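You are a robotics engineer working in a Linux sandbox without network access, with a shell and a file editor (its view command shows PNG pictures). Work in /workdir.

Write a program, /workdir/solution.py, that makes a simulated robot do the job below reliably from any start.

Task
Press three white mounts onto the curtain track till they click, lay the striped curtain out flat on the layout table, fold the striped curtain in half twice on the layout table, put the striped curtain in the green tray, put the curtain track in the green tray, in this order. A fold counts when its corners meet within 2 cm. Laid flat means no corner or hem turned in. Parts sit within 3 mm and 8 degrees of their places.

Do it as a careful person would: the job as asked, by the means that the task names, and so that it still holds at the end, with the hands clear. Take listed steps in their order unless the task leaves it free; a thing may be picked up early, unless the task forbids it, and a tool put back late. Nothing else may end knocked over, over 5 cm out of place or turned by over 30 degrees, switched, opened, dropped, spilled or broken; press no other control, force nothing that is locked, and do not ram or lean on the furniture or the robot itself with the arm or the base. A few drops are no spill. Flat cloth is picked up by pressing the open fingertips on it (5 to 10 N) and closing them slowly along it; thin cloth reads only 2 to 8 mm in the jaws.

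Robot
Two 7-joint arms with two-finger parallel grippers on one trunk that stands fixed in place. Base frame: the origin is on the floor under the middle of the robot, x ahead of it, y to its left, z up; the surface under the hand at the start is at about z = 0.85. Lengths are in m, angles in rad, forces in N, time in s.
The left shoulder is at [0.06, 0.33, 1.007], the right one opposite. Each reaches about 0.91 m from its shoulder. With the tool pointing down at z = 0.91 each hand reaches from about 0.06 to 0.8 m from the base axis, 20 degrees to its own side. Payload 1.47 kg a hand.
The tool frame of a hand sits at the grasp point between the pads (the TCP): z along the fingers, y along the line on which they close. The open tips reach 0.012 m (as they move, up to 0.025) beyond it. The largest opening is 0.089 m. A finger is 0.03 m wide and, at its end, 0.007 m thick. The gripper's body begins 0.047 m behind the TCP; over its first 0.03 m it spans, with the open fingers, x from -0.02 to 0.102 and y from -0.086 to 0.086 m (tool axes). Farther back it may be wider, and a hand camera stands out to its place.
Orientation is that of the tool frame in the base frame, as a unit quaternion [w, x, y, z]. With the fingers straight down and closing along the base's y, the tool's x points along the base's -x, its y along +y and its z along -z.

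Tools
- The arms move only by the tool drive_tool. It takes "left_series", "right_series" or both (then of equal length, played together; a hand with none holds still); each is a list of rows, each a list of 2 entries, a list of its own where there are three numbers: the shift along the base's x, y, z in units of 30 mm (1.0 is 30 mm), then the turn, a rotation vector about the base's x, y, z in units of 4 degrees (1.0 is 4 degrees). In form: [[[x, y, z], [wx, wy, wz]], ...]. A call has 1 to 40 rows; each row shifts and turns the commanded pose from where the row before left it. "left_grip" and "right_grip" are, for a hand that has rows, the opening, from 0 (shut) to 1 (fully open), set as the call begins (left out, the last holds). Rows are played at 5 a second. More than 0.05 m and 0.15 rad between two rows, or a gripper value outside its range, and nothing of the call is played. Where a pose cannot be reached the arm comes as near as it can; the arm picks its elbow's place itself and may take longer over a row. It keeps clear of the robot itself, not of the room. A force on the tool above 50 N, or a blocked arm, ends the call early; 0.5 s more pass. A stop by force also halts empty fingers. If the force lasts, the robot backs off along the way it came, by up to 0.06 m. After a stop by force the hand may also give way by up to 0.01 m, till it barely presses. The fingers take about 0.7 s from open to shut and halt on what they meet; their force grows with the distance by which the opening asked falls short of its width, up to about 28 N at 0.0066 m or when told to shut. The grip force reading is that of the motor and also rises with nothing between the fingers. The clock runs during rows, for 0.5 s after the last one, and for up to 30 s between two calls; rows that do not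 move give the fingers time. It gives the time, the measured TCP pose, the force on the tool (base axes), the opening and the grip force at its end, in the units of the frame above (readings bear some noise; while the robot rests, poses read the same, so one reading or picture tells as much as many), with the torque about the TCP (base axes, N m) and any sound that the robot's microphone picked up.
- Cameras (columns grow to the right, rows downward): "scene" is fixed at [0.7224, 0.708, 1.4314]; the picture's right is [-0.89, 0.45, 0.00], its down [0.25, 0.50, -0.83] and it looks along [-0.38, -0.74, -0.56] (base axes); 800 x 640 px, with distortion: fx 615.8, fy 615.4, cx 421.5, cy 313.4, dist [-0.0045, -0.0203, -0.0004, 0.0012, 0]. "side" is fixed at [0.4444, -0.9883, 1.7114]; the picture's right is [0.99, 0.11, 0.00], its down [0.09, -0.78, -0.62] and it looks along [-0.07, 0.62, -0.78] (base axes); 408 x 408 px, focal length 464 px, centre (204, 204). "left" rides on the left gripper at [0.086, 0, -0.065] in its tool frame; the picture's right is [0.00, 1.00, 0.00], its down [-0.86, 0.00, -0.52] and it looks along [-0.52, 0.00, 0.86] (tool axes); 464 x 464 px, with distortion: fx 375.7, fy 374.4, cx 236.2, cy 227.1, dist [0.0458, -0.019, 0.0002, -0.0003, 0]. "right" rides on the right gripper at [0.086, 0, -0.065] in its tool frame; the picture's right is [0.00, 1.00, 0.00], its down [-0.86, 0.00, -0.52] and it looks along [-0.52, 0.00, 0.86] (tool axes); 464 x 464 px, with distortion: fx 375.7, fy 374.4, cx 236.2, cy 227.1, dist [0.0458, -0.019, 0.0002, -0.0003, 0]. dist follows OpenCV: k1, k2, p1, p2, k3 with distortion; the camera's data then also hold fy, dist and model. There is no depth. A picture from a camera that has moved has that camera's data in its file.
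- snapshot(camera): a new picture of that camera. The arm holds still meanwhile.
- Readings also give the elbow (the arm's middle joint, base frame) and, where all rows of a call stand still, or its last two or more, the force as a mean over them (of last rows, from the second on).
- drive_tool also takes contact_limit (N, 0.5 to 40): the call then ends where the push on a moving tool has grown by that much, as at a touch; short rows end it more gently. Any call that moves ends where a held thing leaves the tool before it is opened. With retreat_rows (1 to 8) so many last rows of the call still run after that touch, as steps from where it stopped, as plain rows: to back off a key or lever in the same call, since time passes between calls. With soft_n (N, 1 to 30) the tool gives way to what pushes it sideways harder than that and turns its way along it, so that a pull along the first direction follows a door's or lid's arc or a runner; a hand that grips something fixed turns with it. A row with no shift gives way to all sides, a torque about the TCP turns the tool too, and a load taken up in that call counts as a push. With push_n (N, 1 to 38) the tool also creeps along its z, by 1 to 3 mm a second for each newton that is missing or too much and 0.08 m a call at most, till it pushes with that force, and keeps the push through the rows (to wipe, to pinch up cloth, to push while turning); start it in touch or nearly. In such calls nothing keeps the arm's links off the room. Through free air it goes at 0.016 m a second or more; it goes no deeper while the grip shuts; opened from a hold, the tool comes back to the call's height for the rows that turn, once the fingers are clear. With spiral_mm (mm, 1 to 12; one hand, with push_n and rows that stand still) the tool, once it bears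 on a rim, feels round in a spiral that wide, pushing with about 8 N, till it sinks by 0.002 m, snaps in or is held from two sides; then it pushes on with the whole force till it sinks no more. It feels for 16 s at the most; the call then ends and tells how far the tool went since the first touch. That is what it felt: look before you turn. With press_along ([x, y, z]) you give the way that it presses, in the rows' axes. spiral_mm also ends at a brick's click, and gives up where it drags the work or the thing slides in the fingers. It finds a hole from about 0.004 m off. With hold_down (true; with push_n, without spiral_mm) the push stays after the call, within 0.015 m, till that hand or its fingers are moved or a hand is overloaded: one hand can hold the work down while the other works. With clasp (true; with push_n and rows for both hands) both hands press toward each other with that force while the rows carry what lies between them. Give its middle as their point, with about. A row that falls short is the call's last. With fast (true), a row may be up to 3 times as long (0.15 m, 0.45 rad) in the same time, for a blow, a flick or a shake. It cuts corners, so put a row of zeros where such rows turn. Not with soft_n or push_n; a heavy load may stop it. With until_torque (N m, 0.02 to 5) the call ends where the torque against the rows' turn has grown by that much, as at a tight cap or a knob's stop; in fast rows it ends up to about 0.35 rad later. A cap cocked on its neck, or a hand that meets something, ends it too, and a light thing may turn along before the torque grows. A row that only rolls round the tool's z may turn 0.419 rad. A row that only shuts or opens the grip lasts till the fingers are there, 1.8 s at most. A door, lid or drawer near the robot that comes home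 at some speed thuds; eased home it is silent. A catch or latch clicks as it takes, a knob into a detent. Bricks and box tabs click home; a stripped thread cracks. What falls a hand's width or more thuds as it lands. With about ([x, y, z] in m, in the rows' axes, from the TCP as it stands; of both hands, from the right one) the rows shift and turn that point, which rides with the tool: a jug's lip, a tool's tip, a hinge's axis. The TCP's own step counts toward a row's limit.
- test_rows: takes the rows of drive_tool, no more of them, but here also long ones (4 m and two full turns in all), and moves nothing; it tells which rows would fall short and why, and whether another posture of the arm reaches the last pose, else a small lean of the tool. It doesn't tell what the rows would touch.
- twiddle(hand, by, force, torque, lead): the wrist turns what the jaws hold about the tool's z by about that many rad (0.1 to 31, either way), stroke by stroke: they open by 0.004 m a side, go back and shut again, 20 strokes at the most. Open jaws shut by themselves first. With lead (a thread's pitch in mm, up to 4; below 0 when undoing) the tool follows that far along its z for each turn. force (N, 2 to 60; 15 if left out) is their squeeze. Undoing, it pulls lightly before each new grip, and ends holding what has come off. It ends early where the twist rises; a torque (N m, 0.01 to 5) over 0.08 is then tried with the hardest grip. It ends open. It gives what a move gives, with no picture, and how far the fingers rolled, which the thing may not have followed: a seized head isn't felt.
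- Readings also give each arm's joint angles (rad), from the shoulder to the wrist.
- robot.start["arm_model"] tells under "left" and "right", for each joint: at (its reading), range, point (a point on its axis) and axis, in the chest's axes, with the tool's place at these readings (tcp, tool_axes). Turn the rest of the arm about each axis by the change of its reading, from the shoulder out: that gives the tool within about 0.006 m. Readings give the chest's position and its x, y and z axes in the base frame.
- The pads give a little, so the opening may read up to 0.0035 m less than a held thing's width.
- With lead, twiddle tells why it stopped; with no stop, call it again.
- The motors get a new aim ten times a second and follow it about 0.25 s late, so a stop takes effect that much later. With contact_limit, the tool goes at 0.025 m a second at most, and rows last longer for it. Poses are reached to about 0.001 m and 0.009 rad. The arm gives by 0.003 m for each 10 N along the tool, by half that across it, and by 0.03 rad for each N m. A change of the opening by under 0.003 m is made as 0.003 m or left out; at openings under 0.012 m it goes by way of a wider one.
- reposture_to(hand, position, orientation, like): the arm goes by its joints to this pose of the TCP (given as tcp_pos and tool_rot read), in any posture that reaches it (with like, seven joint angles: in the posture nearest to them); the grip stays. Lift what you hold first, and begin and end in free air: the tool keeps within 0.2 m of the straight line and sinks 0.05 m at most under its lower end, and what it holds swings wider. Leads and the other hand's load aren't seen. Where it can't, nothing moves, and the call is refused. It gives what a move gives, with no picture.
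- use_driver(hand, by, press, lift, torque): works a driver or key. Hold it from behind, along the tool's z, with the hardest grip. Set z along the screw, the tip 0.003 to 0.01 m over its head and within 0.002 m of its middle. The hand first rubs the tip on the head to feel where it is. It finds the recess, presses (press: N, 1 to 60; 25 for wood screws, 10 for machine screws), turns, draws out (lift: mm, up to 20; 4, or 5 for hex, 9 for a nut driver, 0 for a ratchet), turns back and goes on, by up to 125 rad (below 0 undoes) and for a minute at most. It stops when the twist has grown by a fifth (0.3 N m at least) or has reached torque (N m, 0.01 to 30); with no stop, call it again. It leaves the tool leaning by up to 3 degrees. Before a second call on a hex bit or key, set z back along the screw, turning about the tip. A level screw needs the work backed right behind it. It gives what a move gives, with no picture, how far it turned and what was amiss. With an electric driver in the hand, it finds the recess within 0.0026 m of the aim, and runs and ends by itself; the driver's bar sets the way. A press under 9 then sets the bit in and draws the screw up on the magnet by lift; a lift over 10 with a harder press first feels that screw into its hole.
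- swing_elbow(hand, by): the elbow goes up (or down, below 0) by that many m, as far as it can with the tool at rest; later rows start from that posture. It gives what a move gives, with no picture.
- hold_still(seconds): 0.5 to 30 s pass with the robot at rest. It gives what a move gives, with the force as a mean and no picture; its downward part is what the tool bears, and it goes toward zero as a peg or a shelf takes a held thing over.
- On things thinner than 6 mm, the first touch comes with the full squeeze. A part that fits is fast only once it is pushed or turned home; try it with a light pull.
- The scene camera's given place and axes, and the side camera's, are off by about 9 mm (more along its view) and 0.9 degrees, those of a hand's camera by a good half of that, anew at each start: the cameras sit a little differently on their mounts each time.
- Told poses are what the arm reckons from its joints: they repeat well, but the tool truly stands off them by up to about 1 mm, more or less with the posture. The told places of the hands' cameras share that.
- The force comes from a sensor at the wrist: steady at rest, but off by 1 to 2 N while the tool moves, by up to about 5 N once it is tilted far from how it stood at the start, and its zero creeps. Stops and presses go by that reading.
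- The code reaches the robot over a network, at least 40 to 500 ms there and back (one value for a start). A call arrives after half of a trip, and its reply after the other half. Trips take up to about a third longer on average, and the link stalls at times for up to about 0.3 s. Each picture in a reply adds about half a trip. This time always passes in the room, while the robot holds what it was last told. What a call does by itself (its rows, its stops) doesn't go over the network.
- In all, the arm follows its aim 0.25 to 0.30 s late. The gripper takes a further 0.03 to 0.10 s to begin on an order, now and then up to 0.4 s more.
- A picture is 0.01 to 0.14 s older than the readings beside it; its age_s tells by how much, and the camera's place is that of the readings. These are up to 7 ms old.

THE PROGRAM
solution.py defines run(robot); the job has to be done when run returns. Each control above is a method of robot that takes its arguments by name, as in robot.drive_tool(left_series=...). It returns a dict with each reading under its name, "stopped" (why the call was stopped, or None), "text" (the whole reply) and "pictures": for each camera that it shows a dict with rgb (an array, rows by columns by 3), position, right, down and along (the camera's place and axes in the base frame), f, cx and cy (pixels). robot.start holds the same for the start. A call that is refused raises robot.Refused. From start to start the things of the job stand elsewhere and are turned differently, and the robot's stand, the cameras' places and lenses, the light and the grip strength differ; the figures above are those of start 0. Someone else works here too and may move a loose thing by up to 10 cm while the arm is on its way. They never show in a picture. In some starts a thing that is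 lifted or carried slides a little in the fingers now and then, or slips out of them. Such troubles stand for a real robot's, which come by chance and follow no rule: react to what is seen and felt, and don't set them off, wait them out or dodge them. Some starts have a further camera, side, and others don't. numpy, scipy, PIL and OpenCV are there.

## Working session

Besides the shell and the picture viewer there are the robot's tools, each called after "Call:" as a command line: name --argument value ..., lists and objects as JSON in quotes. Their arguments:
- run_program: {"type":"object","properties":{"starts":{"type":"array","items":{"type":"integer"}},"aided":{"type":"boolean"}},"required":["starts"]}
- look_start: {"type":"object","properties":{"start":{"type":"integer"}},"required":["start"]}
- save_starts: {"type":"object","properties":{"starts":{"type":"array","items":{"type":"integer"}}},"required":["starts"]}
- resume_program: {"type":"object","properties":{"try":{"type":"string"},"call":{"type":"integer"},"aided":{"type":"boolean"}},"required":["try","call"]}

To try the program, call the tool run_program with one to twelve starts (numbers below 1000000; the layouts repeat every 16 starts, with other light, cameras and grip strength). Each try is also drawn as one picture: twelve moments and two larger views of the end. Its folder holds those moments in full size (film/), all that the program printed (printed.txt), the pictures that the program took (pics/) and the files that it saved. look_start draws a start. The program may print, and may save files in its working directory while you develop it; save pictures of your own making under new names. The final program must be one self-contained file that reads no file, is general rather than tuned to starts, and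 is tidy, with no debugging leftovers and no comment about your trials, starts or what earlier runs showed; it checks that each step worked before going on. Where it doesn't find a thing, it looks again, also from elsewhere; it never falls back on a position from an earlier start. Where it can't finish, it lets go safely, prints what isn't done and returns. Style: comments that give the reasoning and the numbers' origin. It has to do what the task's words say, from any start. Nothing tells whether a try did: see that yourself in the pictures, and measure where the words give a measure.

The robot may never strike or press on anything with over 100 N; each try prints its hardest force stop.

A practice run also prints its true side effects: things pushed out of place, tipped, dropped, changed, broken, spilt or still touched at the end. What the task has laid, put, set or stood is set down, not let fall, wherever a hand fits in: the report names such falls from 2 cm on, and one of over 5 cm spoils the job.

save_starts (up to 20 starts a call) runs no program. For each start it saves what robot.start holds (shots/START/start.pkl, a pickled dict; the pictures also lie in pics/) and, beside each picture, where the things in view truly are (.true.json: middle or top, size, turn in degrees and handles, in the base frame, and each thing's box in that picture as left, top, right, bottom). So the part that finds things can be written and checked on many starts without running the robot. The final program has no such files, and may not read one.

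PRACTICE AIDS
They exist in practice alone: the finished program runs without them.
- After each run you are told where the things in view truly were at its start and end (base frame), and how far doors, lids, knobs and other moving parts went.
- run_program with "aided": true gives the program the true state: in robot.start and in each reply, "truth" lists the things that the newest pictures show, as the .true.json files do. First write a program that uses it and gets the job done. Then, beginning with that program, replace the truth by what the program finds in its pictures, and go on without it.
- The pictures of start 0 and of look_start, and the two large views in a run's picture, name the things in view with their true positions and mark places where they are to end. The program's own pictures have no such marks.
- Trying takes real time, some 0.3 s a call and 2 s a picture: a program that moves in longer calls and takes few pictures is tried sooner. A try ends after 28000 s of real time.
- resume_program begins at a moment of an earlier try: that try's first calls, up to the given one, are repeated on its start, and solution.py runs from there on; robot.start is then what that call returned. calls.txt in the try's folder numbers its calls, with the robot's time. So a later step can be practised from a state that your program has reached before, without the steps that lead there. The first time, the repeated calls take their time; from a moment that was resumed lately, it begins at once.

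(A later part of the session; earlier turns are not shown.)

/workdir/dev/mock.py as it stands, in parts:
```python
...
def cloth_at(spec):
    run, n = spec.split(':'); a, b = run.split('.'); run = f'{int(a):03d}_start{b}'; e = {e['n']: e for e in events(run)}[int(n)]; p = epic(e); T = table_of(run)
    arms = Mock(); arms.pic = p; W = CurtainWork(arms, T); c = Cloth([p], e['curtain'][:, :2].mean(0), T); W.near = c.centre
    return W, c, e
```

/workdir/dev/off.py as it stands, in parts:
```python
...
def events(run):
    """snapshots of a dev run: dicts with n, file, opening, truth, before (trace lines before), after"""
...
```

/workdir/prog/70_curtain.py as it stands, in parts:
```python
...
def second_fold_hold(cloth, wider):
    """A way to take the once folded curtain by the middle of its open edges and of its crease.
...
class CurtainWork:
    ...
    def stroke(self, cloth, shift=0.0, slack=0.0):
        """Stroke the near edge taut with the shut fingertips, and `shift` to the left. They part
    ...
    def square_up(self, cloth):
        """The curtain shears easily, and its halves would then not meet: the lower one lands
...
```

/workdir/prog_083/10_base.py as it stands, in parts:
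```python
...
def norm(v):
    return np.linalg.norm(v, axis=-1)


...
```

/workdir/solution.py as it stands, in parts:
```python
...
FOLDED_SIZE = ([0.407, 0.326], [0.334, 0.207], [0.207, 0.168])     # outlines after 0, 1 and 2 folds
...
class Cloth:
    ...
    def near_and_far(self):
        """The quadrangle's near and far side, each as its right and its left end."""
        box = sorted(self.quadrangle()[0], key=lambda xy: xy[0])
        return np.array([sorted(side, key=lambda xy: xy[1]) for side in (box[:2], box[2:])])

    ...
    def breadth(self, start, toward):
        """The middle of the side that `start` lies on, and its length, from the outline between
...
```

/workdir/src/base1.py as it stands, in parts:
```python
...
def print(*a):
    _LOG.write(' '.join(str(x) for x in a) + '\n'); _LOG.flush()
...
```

```bash
cd /workdir && sed -i '/^OTHER = /d' prog/10_base.py && cat prog/*.py > solution.py && python -c "import solution" && sed -n 385,425p prog/70_curtain.py && sed -n 478,565p prog/70_curtain.py && cat prog/80_run.py
cat > dev/t60.py <<'E'
from mock import *
for R in ('081_start45',):
    ev = events(R)
    ns = [e['n'] for e in ev if any(x.startswith('> fold') for x in e['after'])]
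    print(ns)
    W, c, e = cloth_at(f'81.45:{ns[0]}')
    print('square up'); W.square_up(c)
    W, c, e = cloth_at(f'81.45:{ns[1]}')
    length = c.breadth(*c.near_and_far().mean(1))[1]
    print('stroke', length, FOLDED_SIZE)
    W.stroke(c, slack=np.clip(FOLDED_SIZE[1][0] - length, 0, 0.04))
    print(second_fold_hold(c, 0.002).pinches)
E
cd dev && timeout 100 python t60.py
```

```text
        if self.pinch({'left': Pinch(Pose(at_height(cloth.centre, PINCH_Z), PI))}):
            lifted = self.arms.pose('left').z(CLEAR)
            if self.lead({'left': [lifted, lifted.shifted(shift).z(0.92)]}):
                self.release(['left'])

    def lay(self, hold):
        """Hang the curtain from an edge, pull that edge taut, and draw it out."""
        arms, full = self.arms, hold.length - hold.insets()[:, 0].sum()
        gap = max(min(hold.gap(), full) - 0.012, 0.215)     # slack, but with room for the hands
        top = self.pinch(hold.pinches) and self.hang(hold, 0, gap)
        if not top:
            return False
        arms.move(hold.through(replace(top, gap=full + 0.02)), contact_limit=3)
        top.gap = (arms.pose('left').p - arms.pose('right').p)[1] - 0.004
        return self.draw_out(hold, top)

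    def stroke(self, cloth, shift=0.0, slack=0.0):
        """Stroke the near edge taut with the shut fingertips, and `shift` to the left. They part
        by the slack and by 18 mm more, which they slide on the taut cloth."""
        arms, (right, left) = self.arms, cloth.near_and_far()[0]
        along, part = (left - right) / norm(left - right), (slack + 0.018) / 2
        starts = {hand: Pose(at_height(xy - 0.03 * SIDE[hand] * along - 0.025 * normal(along), PINCH_Z),
                             heading(normal(along))) for hand, xy in zip(HANDS, (left, right))}
        if arms.travel({hand: pose.z(0.945) for hand, pose in starts.items()}, 0):
            arms.move({hand: legal(hand, pose) for hand, pose in starts.items()}, step=0.03)
            arms.stay(HANDS, rest=2, push_n=6)
            arms.move({hand: arms.pose(hand).shifted((shift + part * SIDE[hand]) * along)
                       for hand in HANDS}, step=0.005, rest=2, push_n=6)
        arms.rise()

    def square_up(self, cloth):
        """The curtain shears easily, and its halves would then not meet: the lower one lands
        3 mm and 0.4 of the shear to the left of the upper. Each 9 mm by which the near edge is
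        stroked to the left takes 1 mm off that; for the rest the curtain just turns."""
        near, far = cloth.near_and_far()
        across = near[1] - near[0] + far[1] - far[0]
        shear = (far - near).mean(0) @ across / norm(across)
        self.stroke(cloth, np.clip(9 * (0.003 + 0.4 * shear), -0.04, 0.07))

    def lay_flat(self):
        """The curtain lying flat, where it can be folded."""
        for wider in (0, 0.002, 0.004):
            if wider:       # a failed pinch leaves more slack in one layer than in the other
                length = cloth.breadth(*cloth.near_and_far().mean(1))[1]
                self.stroke(cloth, slack=np.clip(FOLDED_SIZE[1][0] - length, 0, 0.04))
                cloth = self.look()
            taken = self.fold(second_fold_hold(cloth, wider), 0.12, path)
            cloth = self.look()
            if taken or cloth.flaw(1) > 0.06:
                break
        return cloth

    def unfold(self, cloth):
        """Lay a badly folded curtain out by the left edge of its top layer. The rest falls open as
        it hangs, and a whole short edge comes to lie on the left, where it can be taken."""
        hold = unfold_hold(cloth)
        top = hold and self.pinch(hold.pinches) and self.hang(hold, 0.04, hold.gap())
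        if top:
            self.draw_out(hold, top)

    def fold_twice(self):
        """Lay the curtain out and fold it, once more if its corners do not meet. Layers that are
        2 cm apart put the outline 11 mm off as a rule, and 16 mm at the most."""
        for attempt, leeway in enumerate((0.011, 0.016)):
            self.square_up(self.lay_flat())
            cloth = self.first_fold(self.look())
            if cloth.flaw(1) < 0.015:
                cloth = self.second_fold(cloth)
            if cloth.flaw(2) < 0.03:
                cloth = self.look(1.08)
            print(f'The outline is {1000 * cloth.flaw(2):.0f} mm off that of two true folds.')
            if cloth.flaw(2) < leeway:
                return cloth
            if not attempt and min(cloth.flaw(1), cloth.flaw(2)) < 0.06:
                self.unfold(cloth)
        raise GiveUp('its corners do not meet')

    # -- stowing

    def tray(self):
        for attempt in range(3):
            pictures = look_at_tray(self.arms) + (self.arms.survey(attempt) if attempt else [])
            tray = find_tray(pictures, (0.46, -0.48))
            if tray:
                return tray
        raise GiveUp('the tray is nowhere to be seen')

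    def tow(self, cloth, tray, depth, bite):
        """Draw the packet by the middle of its second crease over the rim and into the tray.
        It stays low and under tension all the way; if it hung, its layers would part."""
        box = cloth.quadrangle()[0]
        sides = [(box[k - 1], box[k]) for k in range(4)
                 if norm(box[k] - box[k - 1]) > norm(box[k - 1] - box[k - 2])]
        a, b = max(sides, key=lambda side: sum(side) @ (1, -1))
        inward = normal(b - a) / norm(b - a)
        if tray.holds((a + b) / 2, 0.04):       # the fingers would catch the rim
            raise GiveUp('it lies on the rim of the tray')
        pose = Pose(at_height((a + b) / 2 + depth * inward, PINCH_Z), heading(a - b))
        if not self.pinch({'right': Pinch(pose, -inward, 0.04, bite=bite)}, (7,)):
            return
        start, entry = self.arms.pose('right'), tray.across(0.14)
        way = 0.4 * norm(start.p[:2] - entry)
        # A Bezier curve that sets out square to the crease and comes in square to the tray's side.
        knots = np.array([start.p[:2], start.p[:2] - way * inward, tray.across(0.14 + way), entry])
        points = [np.array([(1 - t) ** 3, 3 * t * (1 - t) ** 2, 3 * t * t * (1 - t), t ** 3]) @ knots
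                  for t in np.linspace(0, 1, 12)[1:]]
        path, tail = [], start.p[:2] + 0.1 * inward
        for xy in points + [tray.across(v) for v in np.linspace(0.11, -0.028, 6)]:
            # The packet follows like a trailer, a third of it dragging, and the jaws turn with it.
            tail = xy + 0.1 * (tail - xy) / norm(tail - xy)
            height = min(0.01 + 1.3 * norm(xy - start.p[:2]), 0.115)
            path.append(Pose(at_height(xy, TABLE + TIP + height),
                             start.yaw + wrap(heading(tail - xy) - heading(inward))))
        end = path[-1].at(at_height(tray.across(-0.078), TABLE + TIP + 0.02))
        if all(self.lead({'right': leg}) for leg in (path[:6], path[6:], [end])):
            self.release(['right'])
        self.near = self.arms.pose('right').p[:2] + (0, 0.08)

    def stow(self, cloth):
        """Bring the packet into the tray. A pinch from the bare table to 26 mm inside the crease
        takes both of its layers; if the jaws read 2 mm they have the outer one alone."""
        tray = self.tray()
        for depth, least in ((0.026, 0.0023), (0.029, 0.0023), (0.032, 0.0023), (0.028, 0.0007)):
            self.tow(cloth, tray, depth, (least, 0.012))
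            cloth = self.look(1.2)
            tray = self.tray()
            if tray.holds(cloth.outline, 0.008):    # seen from aside, the walls shift its outline
                return tray
        raise GiveUp('it is not wholly in the tray')
# ---------------------------------------------------------------------------------- the job

def steps(arms):
    """Do the job, yielding after each of STEPS."""
    arms.calibrate()
    track = TrackWork(arms)
    track.fit_mounts()
    yield
    curtain = CurtainWork(arms, track.park_track())
    packet = curtain.fold_twice()
    yield
    tray = curtain.stow(packet)
    yield
    track.into_tray(tray)
    yield


STEPS = ('pressing the mounts on', 'laying out and folding the curtain',
         'putting the curtain in the tray', 'putting the track in the tray')


def run(robot):
    arms, done = Arms(robot), 0
    try:
        for _ in steps(arms):
            done += 1
        print('Done.')
    except (GiveUp, robot.Refused) as trouble:
        print(f'Not done: {STEPS[done]} ({trouble})', *STEPS[done + 1:], sep='; ')
    arms.withdraw()
[92, 108, 243, 259]
square up
 l [321, 384, 1073] yaw 3.13 room 2.92 0.283 r [316, -391, 1073] yaw -3.16 room 2.92 0.284 0
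 l [302, 251, 1019] yaw 3.09 room 2.87 0.334 r [289, -273, 1019] yaw -3.19 room 2.85 0.345 0
 l [283, 118, 965] yaw 3.06 room 2.46 0.339 r [261, -155, 965] yaw -3.22 room 2.34 0.369 0
 l [283, 118, 945] yaw 3.06 room 2.46 0.352 r [261, -155, 945] yaw -3.22 room 2.34 0.383 
 l [283, 118, 879] yaw 3.06 room 2.46 0.388 r [261, -155, 879] yaw -3.22 room 2.34 0.424 
 l [286, 149, 879] yaw 3.06 room 2.55 0.405 r [262, -141, 879] yaw -3.22 room 2.31 0.416 
 l [286, 149, 965] yaw 3.06 room 2.55 0.353 r [262, -141, 965] yaw -3.22 room 2.31 0.362 
stroke 0.3350010601891224 ([0.407, 0.326], [0.334, 0.207], [0.207, 0.168])
 l [323, 387, 1073] yaw 3.14 room 2.93 0.281 r [323, -388, 1073] yaw -3.14 room 2.93 0.281 0
 l [310, 261, 1019] yaw 3.14 room 2.87 0.332 r [309, -264, 1019] yaw -3.14 room 2.88 0.332 0
 l [297, 135, 965] yaw 3.14 room 2.46 0.341 r [296, -140, 965] yaw -3.14 room 2.46 0.343 0
 l [297, 135, 945] yaw 3.14 room 2.46 0.354 r [296, -140, 945] yaw -3.14 room 2.46 0.356 
 l [297, 135, 879] yaw 3.14 room 2.46 0.390 r [296, -140, 879] yaw -3.14 room 2.46 0.393 
 l [297, 144, 879] yaw 3.14 room 2.48 0.395 r [296, -149, 879] yaw -3.14 room 2.48 0.398 
 l [297, 144, 965] yaw 3.14 room 2.48 0.345 r [296, -149, 965] yaw -3.14 room 2.48 0.347 
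{'left': Pinch(pose=Pose(p=array([0.46040334, 0.02349754, 0.879     ]), yaw=3.1505208875285025, lean=array([0., 0.])), outward=array([ 0.00892812, -0.99996014]), opening=np.float64(0.0493435057426615), along=array([-0.99996014, -0.00892812]), inward=array([ 0.00892812, -0.99996014]), corner=array([0.47788143, 0.02365359]), bite=(0.0007, 0.006)), 'right': Pinch(pose=Pose(p=array([0.2884053 , 0.02251071, 0.879     ]), yaw=-3.132664419651084, lean=array([0., 0.])), outward=array([ 0.00892812, -0.99996014]), opening=np.float64(0.050441153303347086), along=array([0.99996014, 0.00892812]), inward=array([-0.00892812,  0.99996014]), corner=array([0.27092722, 0.02235465]), bite=(0.00275, 0.006))}
```

Call:
run_program --starts '[112,113,114,115,116,117,118,119,120,121,122,123]' --aided false

```text
start 112: the program ran to its end; ended at 493 s after 297 calls; force stops 0; side effects: none; picture: runs/084_start112/film.png
truly, at the start (base frame, m): curtain track middle [0.461, -0.178, 0.86], turned -17.0 degrees; track mount middle [0.642, 0.292, 0.861], turned -148.0 degrees; track mount middle [0.693, -0.101, 0.861], turned -2.0 degrees; track mount middle [0.687, 0.17, 0.861], turned -55.0 degrees; striped curtain middle [0.343, 0.159, 0.866], its own corners [[0.33, 0.263, 0.851], [0.237, 0.146, 0.857], [0.45, 0.076, 0.851], [0.456, 0.247, 0.851]], 25% lying open; layout table top [0.44, -0.2, 0.85], turned -90.0 degrees; green tray top [0.385, -0.58, 0.854], turned -90.0 degrees
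truly, at the end (base frame, m): curtain track middle [0.386, -0.486, 0.864], turned 0.0 degrees; track mount middle [0.501, -0.485, 0.877], turned 151.0 degrees; track mount middle [0.271, -0.485, 0.877], turned 78.0 degrees; track mount middle [0.386, -0.485, 0.877], turned 51.0 degrees; striped curtain middle [0.391, -0.6, 0.859], its own corners [[0.317, -0.496, 0.855], [0.343, -0.525, 0.859], [0.301, -0.508, 0.855], [0.309, -0.492, 0.854]], 25% lying open; layout table top [0.44, -0.2, 0.85], turned -90.0 degrees; green tray top [0.385, -0.58, 0.854], turned -90.0 degrees; van curtain middle [0.38, 0.549, 0.851], its own corners [[0.217, 0.759, 0.851], [0.217, 0.355, 0.851], [0.535, 0.347, 0.851], [0.534, 0.749, 0.851]], 100% lying open; kit tray middle [0.385, -0.58, 0.867], turned -90.0 degrees
The outline is 6 mm off that of two true folds.
The right hand has missed the cloth; it reads 1.9 mm.
The right hand has missed the cloth; it reads 1.9 mm.
The right hand has missed the cloth; it reads 1.9 mm.
Done.

start 113: the program ran to its end; ended at 406 s after 241 calls; force stops 0; side effects: none; picture: runs/084_start113/film.png
truly, at the start (base frame, m): curtain track middle [0.598, 0.0, 0.86], turned -118.0 degrees; track mount middle [0.696, 0.197, 0.861], turned -83.0 degrees; track mount middle [0.638, 0.317, 0.861], turned 95.0 degrees; track mount middle [0.628, 0.263, 0.861], turned -121.0 degrees; striped curtain middle [0.42, 0.329, 0.865], its own corners [[0.405, 0.436, 0.851], [0.309, 0.327, 0.851], [0.538, 0.25, 0.851], [0.475, 0.412, 0.854]], 27% lying open; layout table top [0.49, -0.05, 0.85], turned -90.0 degrees; green tray top [0.435, -0.43, 0.854], turned -90.0 degrees; kit tray middle [0.435, -0.43, 0.867], turned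 -90.0 degrees
truly, at the end (base frame, m): curtain track middle [0.436, -0.336, 0.864], turned 0.0 degrees; track mount middle [0.436, -0.336, 0.877], turned 22.0 degrees; track mount middle [0.321, -0.336, 0.877], turned -175.0 degrees; track mount middle [0.551, -0.335, 0.877], turned -32.0 degrees; striped curtain middle [0.436, -0.452, 0.857], its own corners [[0.34, -0.368, 0.857], [0.34, -0.371, 0.858], [0.336, -0.374, 0.855], [0.341, -0.367, 0.855]], 25% lying open; layout table top [0.49, -0.05, 0.85], turned -90.0 degrees; green tray top [0.435, -0.43, 0.854], turned -90.0 degrees; kit tray middle [0.435, -0.43, 0.867], turned -90.0 degrees; van curtain middle [0.43, 0.699, 0.851], its own corners [[0.267, 0.909, 0.851], [0.267, 0.505, 0.851], [0.585, 0.497, 0.851], [0.584, 0.899, 0.851]], 100% lying open; lining carpet piece middle [0.502, -0.732, 0.851], its own corners [[0.38, -0.607, 0.854], [0.375, -0.845, 0.851], [0.616, -0.852, 0.852], [0.621, -0.613, 0.851]], 100% lying open
The outline is 4 mm off that of two true folds.
Done.

start 114: the program ran to its end; ended at 403 s after 248 calls; force stops 0; side effects: none; picture: runs/084_start114/film.png
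truly, at the start (base frame, m): curtain track middle [0.623, -0.159, 0.86], turned 87.0 degrees; track mount middle [0.613, 0.039, 0.861], turned 8.0 degrees; track mount middle [0.697, -0.12, 0.861], turned -12.0 degrees; track mount middle [0.51, 0.138, 0.861], turned -68.0 degrees; striped curtain middle [0.315, 0.329, 0.869], its own corners [[0.294, 0.44, 0.851], [0.204, 0.316, 0.852], [0.415, 0.228, 0.851], [0.408, 0.413, 0.851]], 24% lying open; layout table top [0.44, -0.05, 0.85], turned -90.0 degrees; green tray top [0.385, -0.43, 0.854], turned -90.0 degrees; kit tray middle [0.385, -0.43, 0.867], turned -90.0 degrees
truly, at the end (base frame, m): curtain track middle [0.388, -0.335, 0.864], turned 180.0 degrees; track mount middle [0.388, -0.335, 0.877], turned 128.0 degrees; track mount middle [0.273, -0.335, 0.877], turned 63.0 degrees; track mount middle [0.503, -0.335, 0.877], turned 53.0 degrees; striped curtain middle [0.384, -0.458, 0.857], its own corners [[0.287, -0.381, 0.858], [0.286, -0.381, 0.859], [0.282, -0.386, 0.855], [0.285, -0.379, 0.855]], 25% lying open; layout table top [0.44, -0.05, 0.85], turned -90.0 degrees; green tray top [0.385, -0.43, 0.854], turned -90.0 degrees; kit tray middle [0.385, -0.43, 0.867], turned -90.0 degrees; van curtain middle [0.38, 0.699, 0.851], its own corners [[0.217, 0.909, 0.851], [0.217, 0.505, 0.851], [0.535, 0.497, 0.851], [0.534, 0.899, 0.851]], 100% lying open; lining carpet piece middle [0.452, -0.732, 0.851], its own corners [[0.33, -0.607, 0.854], [0.325, -0.845, 0.851], [0.566, -0.852, 0.852], [0.571, -0.613, 0.851]], 100% lying open
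The outline is 4 mm off that of two true folds.
Done.

start 115: the program ran to its end; ended at 1000 s after 491 calls; force stops 0; side effects: none; picture: runs/084_start115/film.png
truly, at the start (base frame, m): curtain track middle [0.748, -0.176, 0.86], turned -77.0 degrees; track mount middle [0.738, 0.171, 0.861], turned -24.0 degrees; track mount middle [0.525, -0.139, 0.861], turned 91.0 degrees; track mount middle [0.64, -0.133, 0.861], turned 108.0 degrees; striped curtain middle [0.504, 0.218, 0.866], its own corners [[0.503, 0.311, 0.851], [0.395, 0.213, 0.851], [0.615, 0.116, 0.851], [0.593, 0.3, 0.851]], 25% lying open; layout table top [0.54, -0.15, 0.85], turned -90.0 degrees; green tray top [0.485, -0.53, 0.854], turned -90.0 degrees
truly, at the end (base frame, m): curtain track middle [0.484, -0.435, 0.864], turned 0.0 degrees; track mount middle [0.369, -0.436, 0.877], turned 81.0 degrees; track mount middle [0.599, -0.435, 0.877], turned -168.0 degrees; track mount middle [0.484, -0.435, 0.877], turned 4.0 degrees; striped curtain middle [0.484, -0.566, 0.862], its own corners [[0.38, -0.509, 0.858], [0.385, -0.501, 0.856], [0.384, -0.505, 0.86], [0.382, -0.501, 0.861]], 21% lying open; layout table top [0.54, -0.15, 0.85], turned -90.0 degrees; green tray top [0.485, -0.53, 0.854], turned -90.0 degrees; kit tray middle [0.485, -0.53, 0.867], turned -90.0 degrees; van curtain middle [0.48, 0.599, 0.851], its own corners [[0.317, 0.809, 0.851], [0.317, 0.405, 0.851], [0.635, 0.397, 0.851], [0.634, 0.799, 0.851]], 100% lying open
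The right hand has missed the cloth; it reads 2.1 mm.
The outline is 13 mm off that of two true folds.
The outline is 5 mm off that of two true folds.
Done.

start 116: the program ran to its end; ended at 487 s after 305 calls; force stops 0; side effects: none; picture: runs/084_start116/film.png
truly, at the start (base frame, m): curtain track middle [0.606, -0.048, 0.86], turned 77.0 degrees; track mount middle [0.706, 0.279, 0.861], turned 180.0 degrees; track mount middle [0.688, 0.232, 0.861], turned -23.0 degrees; track mount middle [0.594, 0.386, 0.861], turned -6.0 degrees; striped curtain middle [0.42, 0.305, 0.865], its own corners [[0.398, 0.416, 0.851], [0.312, 0.309, 0.858], [0.529, 0.245, 0.851], [0.506, 0.399, 0.851]], 29% lying open; layout table top [0.49, -0.1, 0.85], turned -90.0 degrees; green tray top [0.435, -0.48, 0.854], turned -90.0 degrees; van curtain middle [0.43, 0.649, 0.851], its own corners [[0.267, 0.859, 0.851], [0.267, 0.455, 0.851], [0.585, 0.447, 0.851], [0.584, 0.849, 0.851]], 100% lying open
truly, at the end (base frame, m): curtain track middle [0.701, -0.412, 0.86], turned 90.0 degrees; track mount middle [0.701, -0.297, 0.873], turned -180.0 degrees; track mount middle [0.701, -0.412, 0.873], turned -53.0 degrees; track mount middle [0.701, -0.527, 0.873], turned -7.0 degrees; striped curtain middle [0.371, 0.002, 0.852], its own corners [[0.273, -0.16, 0.851], [0.275, -0.162, 0.851], [0.275, 0.169, 0.853], [0.274, 0.169, 0.854]], 50% lying open; layout table top [0.49, -0.1, 0.85], turned -90.0 degrees; green tray top [0.435, -0.48, 0.854], turned -90.0 degrees; kit tray middle [0.435, -0.48, 0.867], turned -90.0 degrees; van curtain middle [0.43, 0.649, 0.851], its own corners [[0.267, 0.859, 0.851], [0.267, 0.455, 0.851],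 [0.585, 0.447, 0.851], [0.584, 0.849, 0.851]], 100% lying open; lining carpet piece middle [0.502, -0.782, 0.851], its own corners [[0.38, -0.657, 0.854], [0.375, -0.895, 0.851], [0.616, -0.902, 0.852], [0.621, -0.663, 0.851]], 100% lying open
The outline is 126 mm off that of two true folds.
The outline is 135 mm off that of two true folds.
Not done: laying out and folding the curtain (its corners do not meet); putting the curtain in the tray; putting the track in the tray

start 117: the program ran to its end; ended at 391 s after 251 calls; force stops 0; side effects: none; picture: runs/084_start117/film.png
truly, at the start (base frame, m): curtain track middle [0.646, 0.013, 0.86], turned 75.0 degrees; track mount middle [0.45, -0.033, 0.861], turned 101.0 degrees; track mount middle [0.704, 0.223, 0.861], turned -139.0 degrees; track mount middle [0.41, 0.095, 0.861], turned -114.0 degrees; striped curtain middle [0.372, 0.22, 0.865], its own corners [[0.35, 0.332, 0.851], [0.257, 0.21, 0.851], [0.481, 0.146, 0.851], [0.459, 0.316, 0.851]], 28% lying open; layout table top [0.44, -0.15, 0.85], turned -90.0 degrees; green tray top [0.385, -0.53, 0.854], turned -90.0 degrees
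truly, at the end (base frame, m): curtain track middle [0.384, -0.434, 0.864], turned 0.0 degrees; track mount middle [0.269, -0.434, 0.877], turned -34.0 degrees; track mount middle [0.384, -0.434, 0.877], turned 142.0 degrees; track mount middle [0.499, -0.435, 0.877], turned -96.0 degrees; striped curtain middle [0.377, -0.545, 0.86], its own corners [[0.297, -0.45, 0.865], [0.286, -0.463, 0.86], [0.293, -0.451, 0.855], [0.297, -0.447, 0.856]], 24% lying open; layout table top [0.44, -0.15, 0.85], turned -90.0 degrees; green tray top [0.385, -0.53, 0.854], turned -90.0 degrees; kit tray middle [0.385, -0.53, 0.867], turned -90.0 degrees; van curtain middle [0.38, 0.599, 0.851], its own corners [[0.217, 0.809, 0.851], [0.217, 0.405, 0.851], [0.535, 0.397, 0.851], [0.534, 0.799, 0.851]], 100% lying open
The outline is 10 mm off that of two true folds.
Done.

start 118: the program ran to its end; ended at 511 s after 292 calls; force stops 0; side effects: none; picture: runs/084_start118/film.png
truly, at the start (base frame, m): curtain track middle [0.559, 0.172, 0.86], turned -176.0 degrees; track mount middle [0.532, 0.379, 0.861], turned -33.0 degrees; track mount middle [0.684, -0.001, 0.861], turned -33.0 degrees; track mount middle [0.606, -0.179, 0.861], turned 148.0 degrees; striped curtain middle [0.37, 0.355, 0.865], its own corners [[0.348, 0.466, 0.851], [0.262, 0.359, 0.858], [0.479, 0.295, 0.851], [0.456, 0.449, 0.851]], 29% lying open; layout table top [0.44, -0.05, 0.85], turned -90.0 degrees; green tray top [0.385, -0.43, 0.854], turned -90.0 degrees
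truly, at the end (base frame, m): curtain track middle [0.387, -0.336, 0.864], turned 0.0 degrees; track mount middle [0.502, -0.336, 0.877], turned -27.0 degrees; track mount middle [0.272, -0.335, 0.877], turned -153.0 degrees; track mount middle [0.387, -0.336, 0.877], turned 43.0 degrees; striped curtain middle [0.385, -0.458, 0.857], its own corners [[0.286, -0.378, 0.857], [0.285, -0.381, 0.859], [0.28, -0.386, 0.855], [0.286, -0.378, 0.855]], 25% lying open; layout table top [0.44, -0.05, 0.85], turned -90.0 degrees; green tray top [0.385, -0.43, 0.854], turned -90.0 degrees; kit tray middle [0.385, -0.43, 0.867], turned -90.0 degrees; van curtain middle [0.38, 0.699, 0.851], its own corners [[0.217, 0.909, 0.851], [0.217, 0.505, 0.851], [0.535, 0.497, 0.851], [0.534, 0.899, 0.851]], 100% lying open; lining carpet piece middle [0.452, -0.732, 0.851], its own corners [[0.33, -0.607, 0.854], [0.325, -0.845, 0.851], [0.566, -0.852, 0.852], [0.571, -0.613, 0.851]], 100% lying open
The outline is 4 mm off that of two true folds.
Done.

start 119: the program ran to its end; ended at 434 s after 273 calls; force stops 0; side effects: none; picture: runs/084_start119/film.png
truly, at the start (base frame, m): curtain track middle [0.58, 0.003, 0.86], turned -150.0 degrees; track mount middle [0.679, 0.287, 0.861], turned -23.0 degrees; track mount middle [0.641, 0.124, 0.861], turned 121.0 degrees; track mount middle [0.691, 0.358, 0.861], turned 53.0 degrees; striped curtain middle [0.47, 0.305, 0.865], its own corners [[0.448, 0.416, 0.851], [0.362, 0.309, 0.858], [0.579, 0.245, 0.851], [0.556, 0.399, 0.851]], 29% lying open; layout table top [0.54, -0.1, 0.85], turned -90.0 degrees; green tray top [0.485, -0.48, 0.854], turned -90.0 degrees; van curtain middle [0.48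, 0.649, 0.851], its own corners [[0.317, 0.859, 0.851], [0.317, 0.455, 0.851], [0.635, 0.447, 0.851], [0.634, 0.849, 0.851]], 100% lying open
truly, at the end (base frame, m): curtain track middle [0.481, -0.387, 0.864], turned 180.0 degrees; track mount middle [0.481, -0.387, 0.877], turned 67.0 degrees; track mount middle [0.366, -0.387, 0.877], turned -14.0 degrees; track mount middle [0.596, -0.387, 0.877], turned -37.0 degrees; striped curtain middle [0.482, -0.505, 0.857], its own corners [[0.385, -0.424, 0.857], [0.385, -0.425, 0.859], [0.382, -0.43, 0.855], [0.39, -0.42, 0.855]], 26% lying open; layout table top [0.54, -0.1, 0.85], turned -90.0 degrees; green tray top [0.485, -0.48, 0.854], turned -90.0 degrees; kit tray middle [0.485, -0.48, 0.867], turned -90.0 degrees; van curtain middle [0.48, 0.649, 0.851], its own corners [[0.317, 0.859, 0.851], [0.317, 0.455, 0.851], [0.635, 0.447, 0.851], [0.634, 0.849, 0.851]], 100% lying open
The outline is 6 mm off that of two true folds.
Done.

start 120: the program ran to its end; ended at 416 s after 280 calls; force stops 0; side effects: none; picture: runs/084_start120/film.png
truly, at the start (base frame, m): curtain track middle [0.549, 0.208, 0.86], turned -5.0 degrees; track mount middle [0.752, 0.315, 0.861], turned 127.0 degrees; track mount middle [0.633, 0.29, 0.861], turned -108.0 degrees; track mount middle [0.592, 0.111, 0.861], turned -16.0 degrees; striped curtain middle [0.42, 0.405, 0.865], its own corners [[0.398, 0.516, 0.851], [0.312, 0.409, 0.858], [0.529, 0.345, 0.851], [0.506, 0.499, 0.851]], 29% lying open; layout table top [0.49, 0.0, 0.85], turned -90.0 degrees; green tray top [0.435, -0.38, 0.854], turned -90.0 degrees; kit tray middle [0.435, -0.38, 0.867], turned -90.0 degrees
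truly, at the end (base frame, m): curtain track middle [0.436, -0.287, 0.864], turned 0.0 degrees; track mount middle [0.321, -0.287, 0.877], turned -173.0 degrees; track mount middle [0.551, -0.286, 0.877], turned -17.0 degrees; track mount middle [0.436, -0.287, 0.877], turned 88.0 degrees; striped curtain middle [0.434, -0.423, 0.857], its own corners [[0.335, -0.347, 0.857], [0.336, -0.353, 0.863], [0.323, -0.355, 0.855], [0.333, -0.345, 0.856]], 26% lying open; layout table top [0.49, 0.0, 0.85], turned -90.0 degrees; green tray top [0.435, -0.38, 0.854], turned -90.0 degrees; kit tray middle [0.435, -0.38, 0.867], turned -90.0 degrees; lining carpet piece middle [0.502, -0.682, 0.851], its own corners [[0.38, -0.557, 0.854], [0.375, -0.795, 0.851], [0.616, -0.802, 0.852], [0.621, -0.563, 0.851]], 100% lying open; van curtain middle [0.43, 0.749, 0.851], its own corners [[0.267, 0.959, 0.851], [0.267, 0.555, 0.851], [0.585, 0.547, 0.851], [0.584, 0.949, 0.851]], 100% lying open
The outline is 11 mm off that of two true folds.
Done.

start 121: the program ran to its end; ended at 442 s after 256 calls; force stops 0; side effects: none; picture: runs/084_start121/film.png
truly, at the start (base frame, m): curtain track middle [0.569, 0.241, 0.86], turned 2.0 degrees; track mount middle [0.608, 0.463, 0.861], turned 69.0 degrees; track mount middle [0.654, 0.336, 0.861], turned -9.0 degrees; track mount middle [0.622, -0.045, 0.861], turned -124.0 degrees; striped curtain middle [0.33, 0.374, 0.871], its own corners [[0.318, 0.487, 0.851], [0.221, 0.371, 0.851], [0.447, 0.327, 0.851], [0.392, 0.444, 0.851]], 23% lying open; layout table top [0.44, 0.0, 0.85], turned -90.0 degrees; green tray top [0.385, -0.38, 0.854], turned -90.0 degrees
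truly, at the end (base frame, m): curtain track middle [0.386, -0.286, 0.864], turned 180.0 degrees; track mount middle [0.271, -0.286, 0.877], turned -36.0 degrees; track mount middle [0.386, -0.286, 0.877], turned -100.0 degrees; track mount middle [0.501, -0.286, 0.877], turned 117.0 degrees; striped curtain middle [0.384, -0.414, 0.857], its own corners [[0.285, -0.34, 0.856], [0.283, -0.338, 0.857], [0.278, -0.341, 0.855], [0.283, -0.335, 0.855]], 25% lying open; layout table top [0.44, 0.0, 0.85], turned -90.0 degrees; green tray top [0.385, -0.38, 0.854], turned -90.0 degrees; kit tray middle [0.385, -0.38, 0.867], turned -90.0 degrees; lining carpet piece middle [0.452, -0.682, 0.851], its own corners [[0.33, -0.557, 0.854], [0.325, -0.795, 0.851], [0.566, -0.802, 0.852], [0.571, -0.563, 0.851]], 100% lying open; van curtain middle [0.38, 0.749, 0.851], its own corners [[0.217, 0.959, 0.851], [0.217, 0.555, 0.851], [0.535, 0.547, 0.851], [0.534, 0.949, 0.851]], 100% lying open
The outline is 5 mm off that of two true folds.
Done.

start 122: the program ran to its end; ended at 372 s after 249 calls; force stops 0; side effects: none; picture: runs/084_start122/film.png
truly, at the start (base frame, m): curtain track middle [0.658, -0.145, 0.86], turned -166.0 degrees; track mount middle [0.698, 0.057, 0.861], turned -150.0 degrees; track mount middle [0.616, 0.248, 0.861], turned 143.0 degrees; track mount middle [0.574, -0.012, 0.861], turned -86.0 degrees; striped curtain middle [0.457, 0.256, 0.868], its own corners [[0.441, 0.374, 0.851], [0.349, 0.249, 0.851], [0.572, 0.192, 0.851], [0.522, 0.348, 0.851]], 26% lying open; layout table top [0.54, -0.1, 0.85], turned -90.0 degrees; green tray top [0.485, -0.48, 0.854], turned -90.0 degrees; kit tray middle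 [0.485, -0.48, 0.867], turned -90.0 degrees
truly, at the end (base frame, m): curtain track middle [0.486, -0.385, 0.864], turned 0.0 degrees; track mount middle [0.371, -0.386, 0.877], turned -31.0 degrees; track mount middle [0.601, -0.385, 0.877], turned -111.0 degrees; track mount middle [0.486, -0.385, 0.877], turned 154.0 degrees; striped curtain middle [0.476, -0.508, 0.858], its own corners [[0.393, -0.416, 0.858], [0.387, -0.429, 0.858], [0.385, -0.417, 0.855], [0.389, -0.415, 0.856]], 25% lying open; layout table top [0.54, -0.1, 0.85], turned -90.0 degrees; green tray top [0.485, -0.48, 0.854], turned -90.0 degrees; kit tray middle [0.485, -0.48, 0.867], turned -90.0 degrees; van curtain middle [0.48, 0.649, 0.851], its own corners [[0.317, 0.859, 0.851], [0.317, 0.455, 0.851], [0.635, 0.447, 0.851], [0.634, 0.849, 0.851]], 100% lying open
The outline is 8 mm off that of two true folds.
Done.

start 123: the program ran to its end; ended at 401 s after 250 calls; force stops 0; side effects: none; picture: runs/084_start123/film.png
truly, at the start (base frame, m): curtain track middle [0.751, -0.066, 0.86], turned 63.0 degrees; track mount middle [0.614, 0.13, 0.861], turned 98.0 degrees; track mount middle [0.503, -0.06, 0.861], turned -24.0 degrees; track mount middle [0.663, 0.184, 0.861], turned 134.0 degrees; striped curtain middle [0.47, 0.255, 0.865], its own corners [[0.448, 0.366, 0.851], [0.362, 0.259, 0.858], [0.579, 0.195, 0.851], [0.556, 0.349, 0.851]], 29% lying open; layout table top [0.54, -0.15, 0.85], turned -90.0 degrees; green tray top [0.485, -0.53, 0.854], turned -90.0 degrees
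truly, at the end (base frame, m): curtain track middle [0.482, -0.437, 0.864], turned 0.0 degrees; track mount middle [0.482, -0.437, 0.877], turned -157.0 degrees; track mount middle [0.597, -0.437, 0.877], turned 36.0 degrees; track mount middle [0.367, -0.437, 0.877], turned -121.0 degrees; striped curtain middle [0.479, -0.577, 0.858], its own corners [[0.378, -0.498, 0.857], [0.379, -0.5, 0.86], [0.382, -0.501, 0.855], [0.385, -0.494, 0.855]], 25% lying open; layout table top [0.54, -0.15, 0.85], turned -90.0 degrees; green tray top [0.485, -0.53, 0.854], turned -90.0 degrees; kit tray middle [0.485, -0.53, 0.867], turned -90.0 degrees; van curtain middle [0.48, 0.599, 0.851], its own corners [[0.317, 0.809, 0.851], [0.317, 0.405, 0.851], [0.635, 0.397, 0.851], [0.634, 0.799, 0.851]], 100% lying open
The outline is 6 mm off that of two true folds.
Done.
```

```bash
cd /workdir && python - <<'E'
import numpy as np, itertools
C={112:[[0.317,-0.496,0.855],[0.343,-0.525,0.859],[0.301,-0.508,0.855],[0.309,-0.492,0.854]],
113:[[0.34,-0.368,0.857],[0.34,-0.371,0.858],[0.336,-0.374,0.855],[0.341,-0.367,0.855]],
114:[[0.287,-0.381,0.858],[0.286,-0.381,0.859],[0.282,-0.386,0.855],[0.285,-0.379,0.855]],
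115:[[0.38,-0.509,0.858],[0.385,-0.501,0.856],[0.384,-0.505,0.86],[0.382,-0.501,0.861]],
117:[[0.297,-0.45,0.865],[0.286,-0.463,0.86],[0.293,-0.451,0.855],[0.297,-0.447,0.856]],
118:[[0.286,-0.378,0.857],[0.285,-0.381,0.859],[0.28,-0.386,0.855],[0.286,-0.378,0.855]],
119:[[0.385,-0.424,0.857],[0.385,-0.425,0.859],[0.382,-0.43,0.855],[0.39,-0.42,0.855]],
120:[[0.335,-0.347,0.857],[0.336,-0.353,0.863],[0.323,-0.355,0.855],[0.333,-0.345,0.856]],
121:[[0.285,-0.34,0.856],[0.283,-0.338,0.857],[0.278,-0.341,0.855],[0.283,-0.335,0.855]],
122:[[0.393,-0.416,0.858],[0.387,-0.429,0.858],[0.385,-0.417,0.855],[0.389,-0.415,0.856]],
123:[[0.378,-0.498,0.857],[0.379,-0.5,0.86],[0.382,-0.501,0.855],[0.385,-0.494,0.855]]}
for k,c in C.items():
    c=np.array(c); print(k, round(1000*max(np.linalg.norm(a-b) for a,b in itertools.combinations(c,2)),1))
E
tail -n 130 runs/084_start116/calls.txt | cut -c1-170; ls runs/084_start116/pics | tail -30
```

```text
112 47.6
113 8.6
114 7.7
115 9.6
117 19.8
118 10.2
119 12.8
120 15.4
121 7.8
122 14.3
123 9.8
176 255.0 s drive_tool
177 255.1 s snapshot
178 257.8 s drive_tool
179 257.9 s snapshot
180 260.8 s drive_tool
181 261.8 s drive_tool
182 263.0 s drive_tool
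183 264.0 s drive_tool
184 267.1 s drive_tool
185 268.3 s drive_tool
186 271.6 s drive_tool
187 271.6 s snapshot
188 275.3 s drive_tool
189 276.4 s drive_tool
190 277.6 s drive_tool
191 278.6 s drive_tool
192 279.4 s drive_tool
193 280.9 s drive_tool
194 282.2 s drive_tool
195 283.1 s drive_tool
196 284.3 s drive_tool
197 289.3 s drive_tool
198 290.8 s drive_tool
199 293.9 s drive_tool
200 295.0 s drive_tool
201 296.0 s drive_tool
202 298.6 s drive_tool
203 298.6 s snapshot
204 300.5 s drive_tool
205 300.6 s snapshot
206 303.6 s drive_tool
207 304.6 s drive_tool
208 305.9 s drive_tool
209 307.0 s drive_tool
210 308.7 s drive_tool
211 310.1 s drive_tool
212 310.9 s drive_tool
213 312.3 s drive_tool
214 313.6 s drive_tool
215 320.1 s drive_tool
216 323.1 s drive_tool
217 324.4 s drive_tool
218 325.4 s drive_tool
219 328.6 s drive_tool
220 328.7 s snapshot
221 332.9 s drive_tool
222 334.1 s drive_tool
223 335.1 s drive_tool
224 340.8 s drive_tool
225 342.0 s drive_tool
226 344.6 s drive_tool
227 344.6 s snapshot
228 348.4 s drive_tool
229 350.2 s drive_tool
230 351.5 s drive_tool
231 352.5 s drive_tool
232 353.9 s drive_tool
233 355.3 s drive_tool
234 356.7 s drive_tool
235 358.1 s drive_tool
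236 359.4 s drive_tool
237 365.2 s drive_tool
238 366.5 s drive_tool
239 367.9 s drive_tool
240 373.5 s drive_tool
241 374.5 s drive_tool
242 375.6 s drive_tool
243 376.9 s drive_tool
244 378.4 s drive_tool
245 379.8 s drive_tool
246 381.8 s drive_tool
247 384.8 s drive_tool
248 384.9 s snapshot
249 387.6 s drive_tool
250 387.7 s snapshot
251 391.1 s drive_tool
252 392.4 s drive_tool
253 393.5 s drive_tool
254 399.1 s drive_tool
255 400.4 s drive_tool
256 402.9 s drive_tool
257 403.0 s snapshot
258 406.2 s drive_tool
259 407.4 s drive_tool
260 408.9 s drive_tool
261 409.9 s drive_tool
262 411.3 s drive_tool
263 412.7 s drive_tool
264 414.1 s drive_tool
265 415.5 s drive_tool
266 416.8 s drive_tool
267 421.8 s drive_tool
268 423.6 s drive_tool
269 425.0 s drive_tool
270 429.9 s drive_tool
271 430.9 s drive_tool
272 432.0 s drive_tool
273 433.4 s drive_tool
274 434.8 s drive_tool
275 435.7 s drive_tool
276 436.9 s drive_tool
277 439.9 s drive_tool
278 439.9 s snapshot
279 441.8 s drive_tool
280 441.9 s snapshot
281 445.6 s drive_tool
282 446.8 s drive_tool
283 448.0 s drive_tool
284 449.1 s drive_tool
285 452.1 s drive_tool
286 453.4 s drive_tool
287 456.0 s drive_tool
288 456.1 s snapshot
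289 459.0 s drive_tool
290 460.1 s drive_tool
291 461.4 s drive_tool
292 462.5 s drive_tool
293 463.9 s drive_tool
294 465.3 s drive_tool
295 466.7 s drive_tool
296 468.1 s drive_tool
297 469.3 s drive_tool
298 474.3 s drive_tool
299 475.7 s drive_tool
300 478.9 s drive_tool
301 479.9 s drive_tool
302 481.0 s drive_tool
303 483.5 s drive_tool
304 483.6 s snapshot
305 486.6 s drive_tool
175_left.json
175_left.png
209_left.json
209_left.png
211_left.json
211_left.png
220_left.json
220_left.png
238_left.json
238_left.png
240_left.json
240_left.png
257_left.json
257_left.png
264_left.json
264_left.png
287_left.json
287_left.png
290_left.json
290_left.png
297_left.json
297_left.png
320_left.json
320_left.png
322_left.json
322_left.png
331_left.json
331_left.png
348_left.json
348_left.png
```

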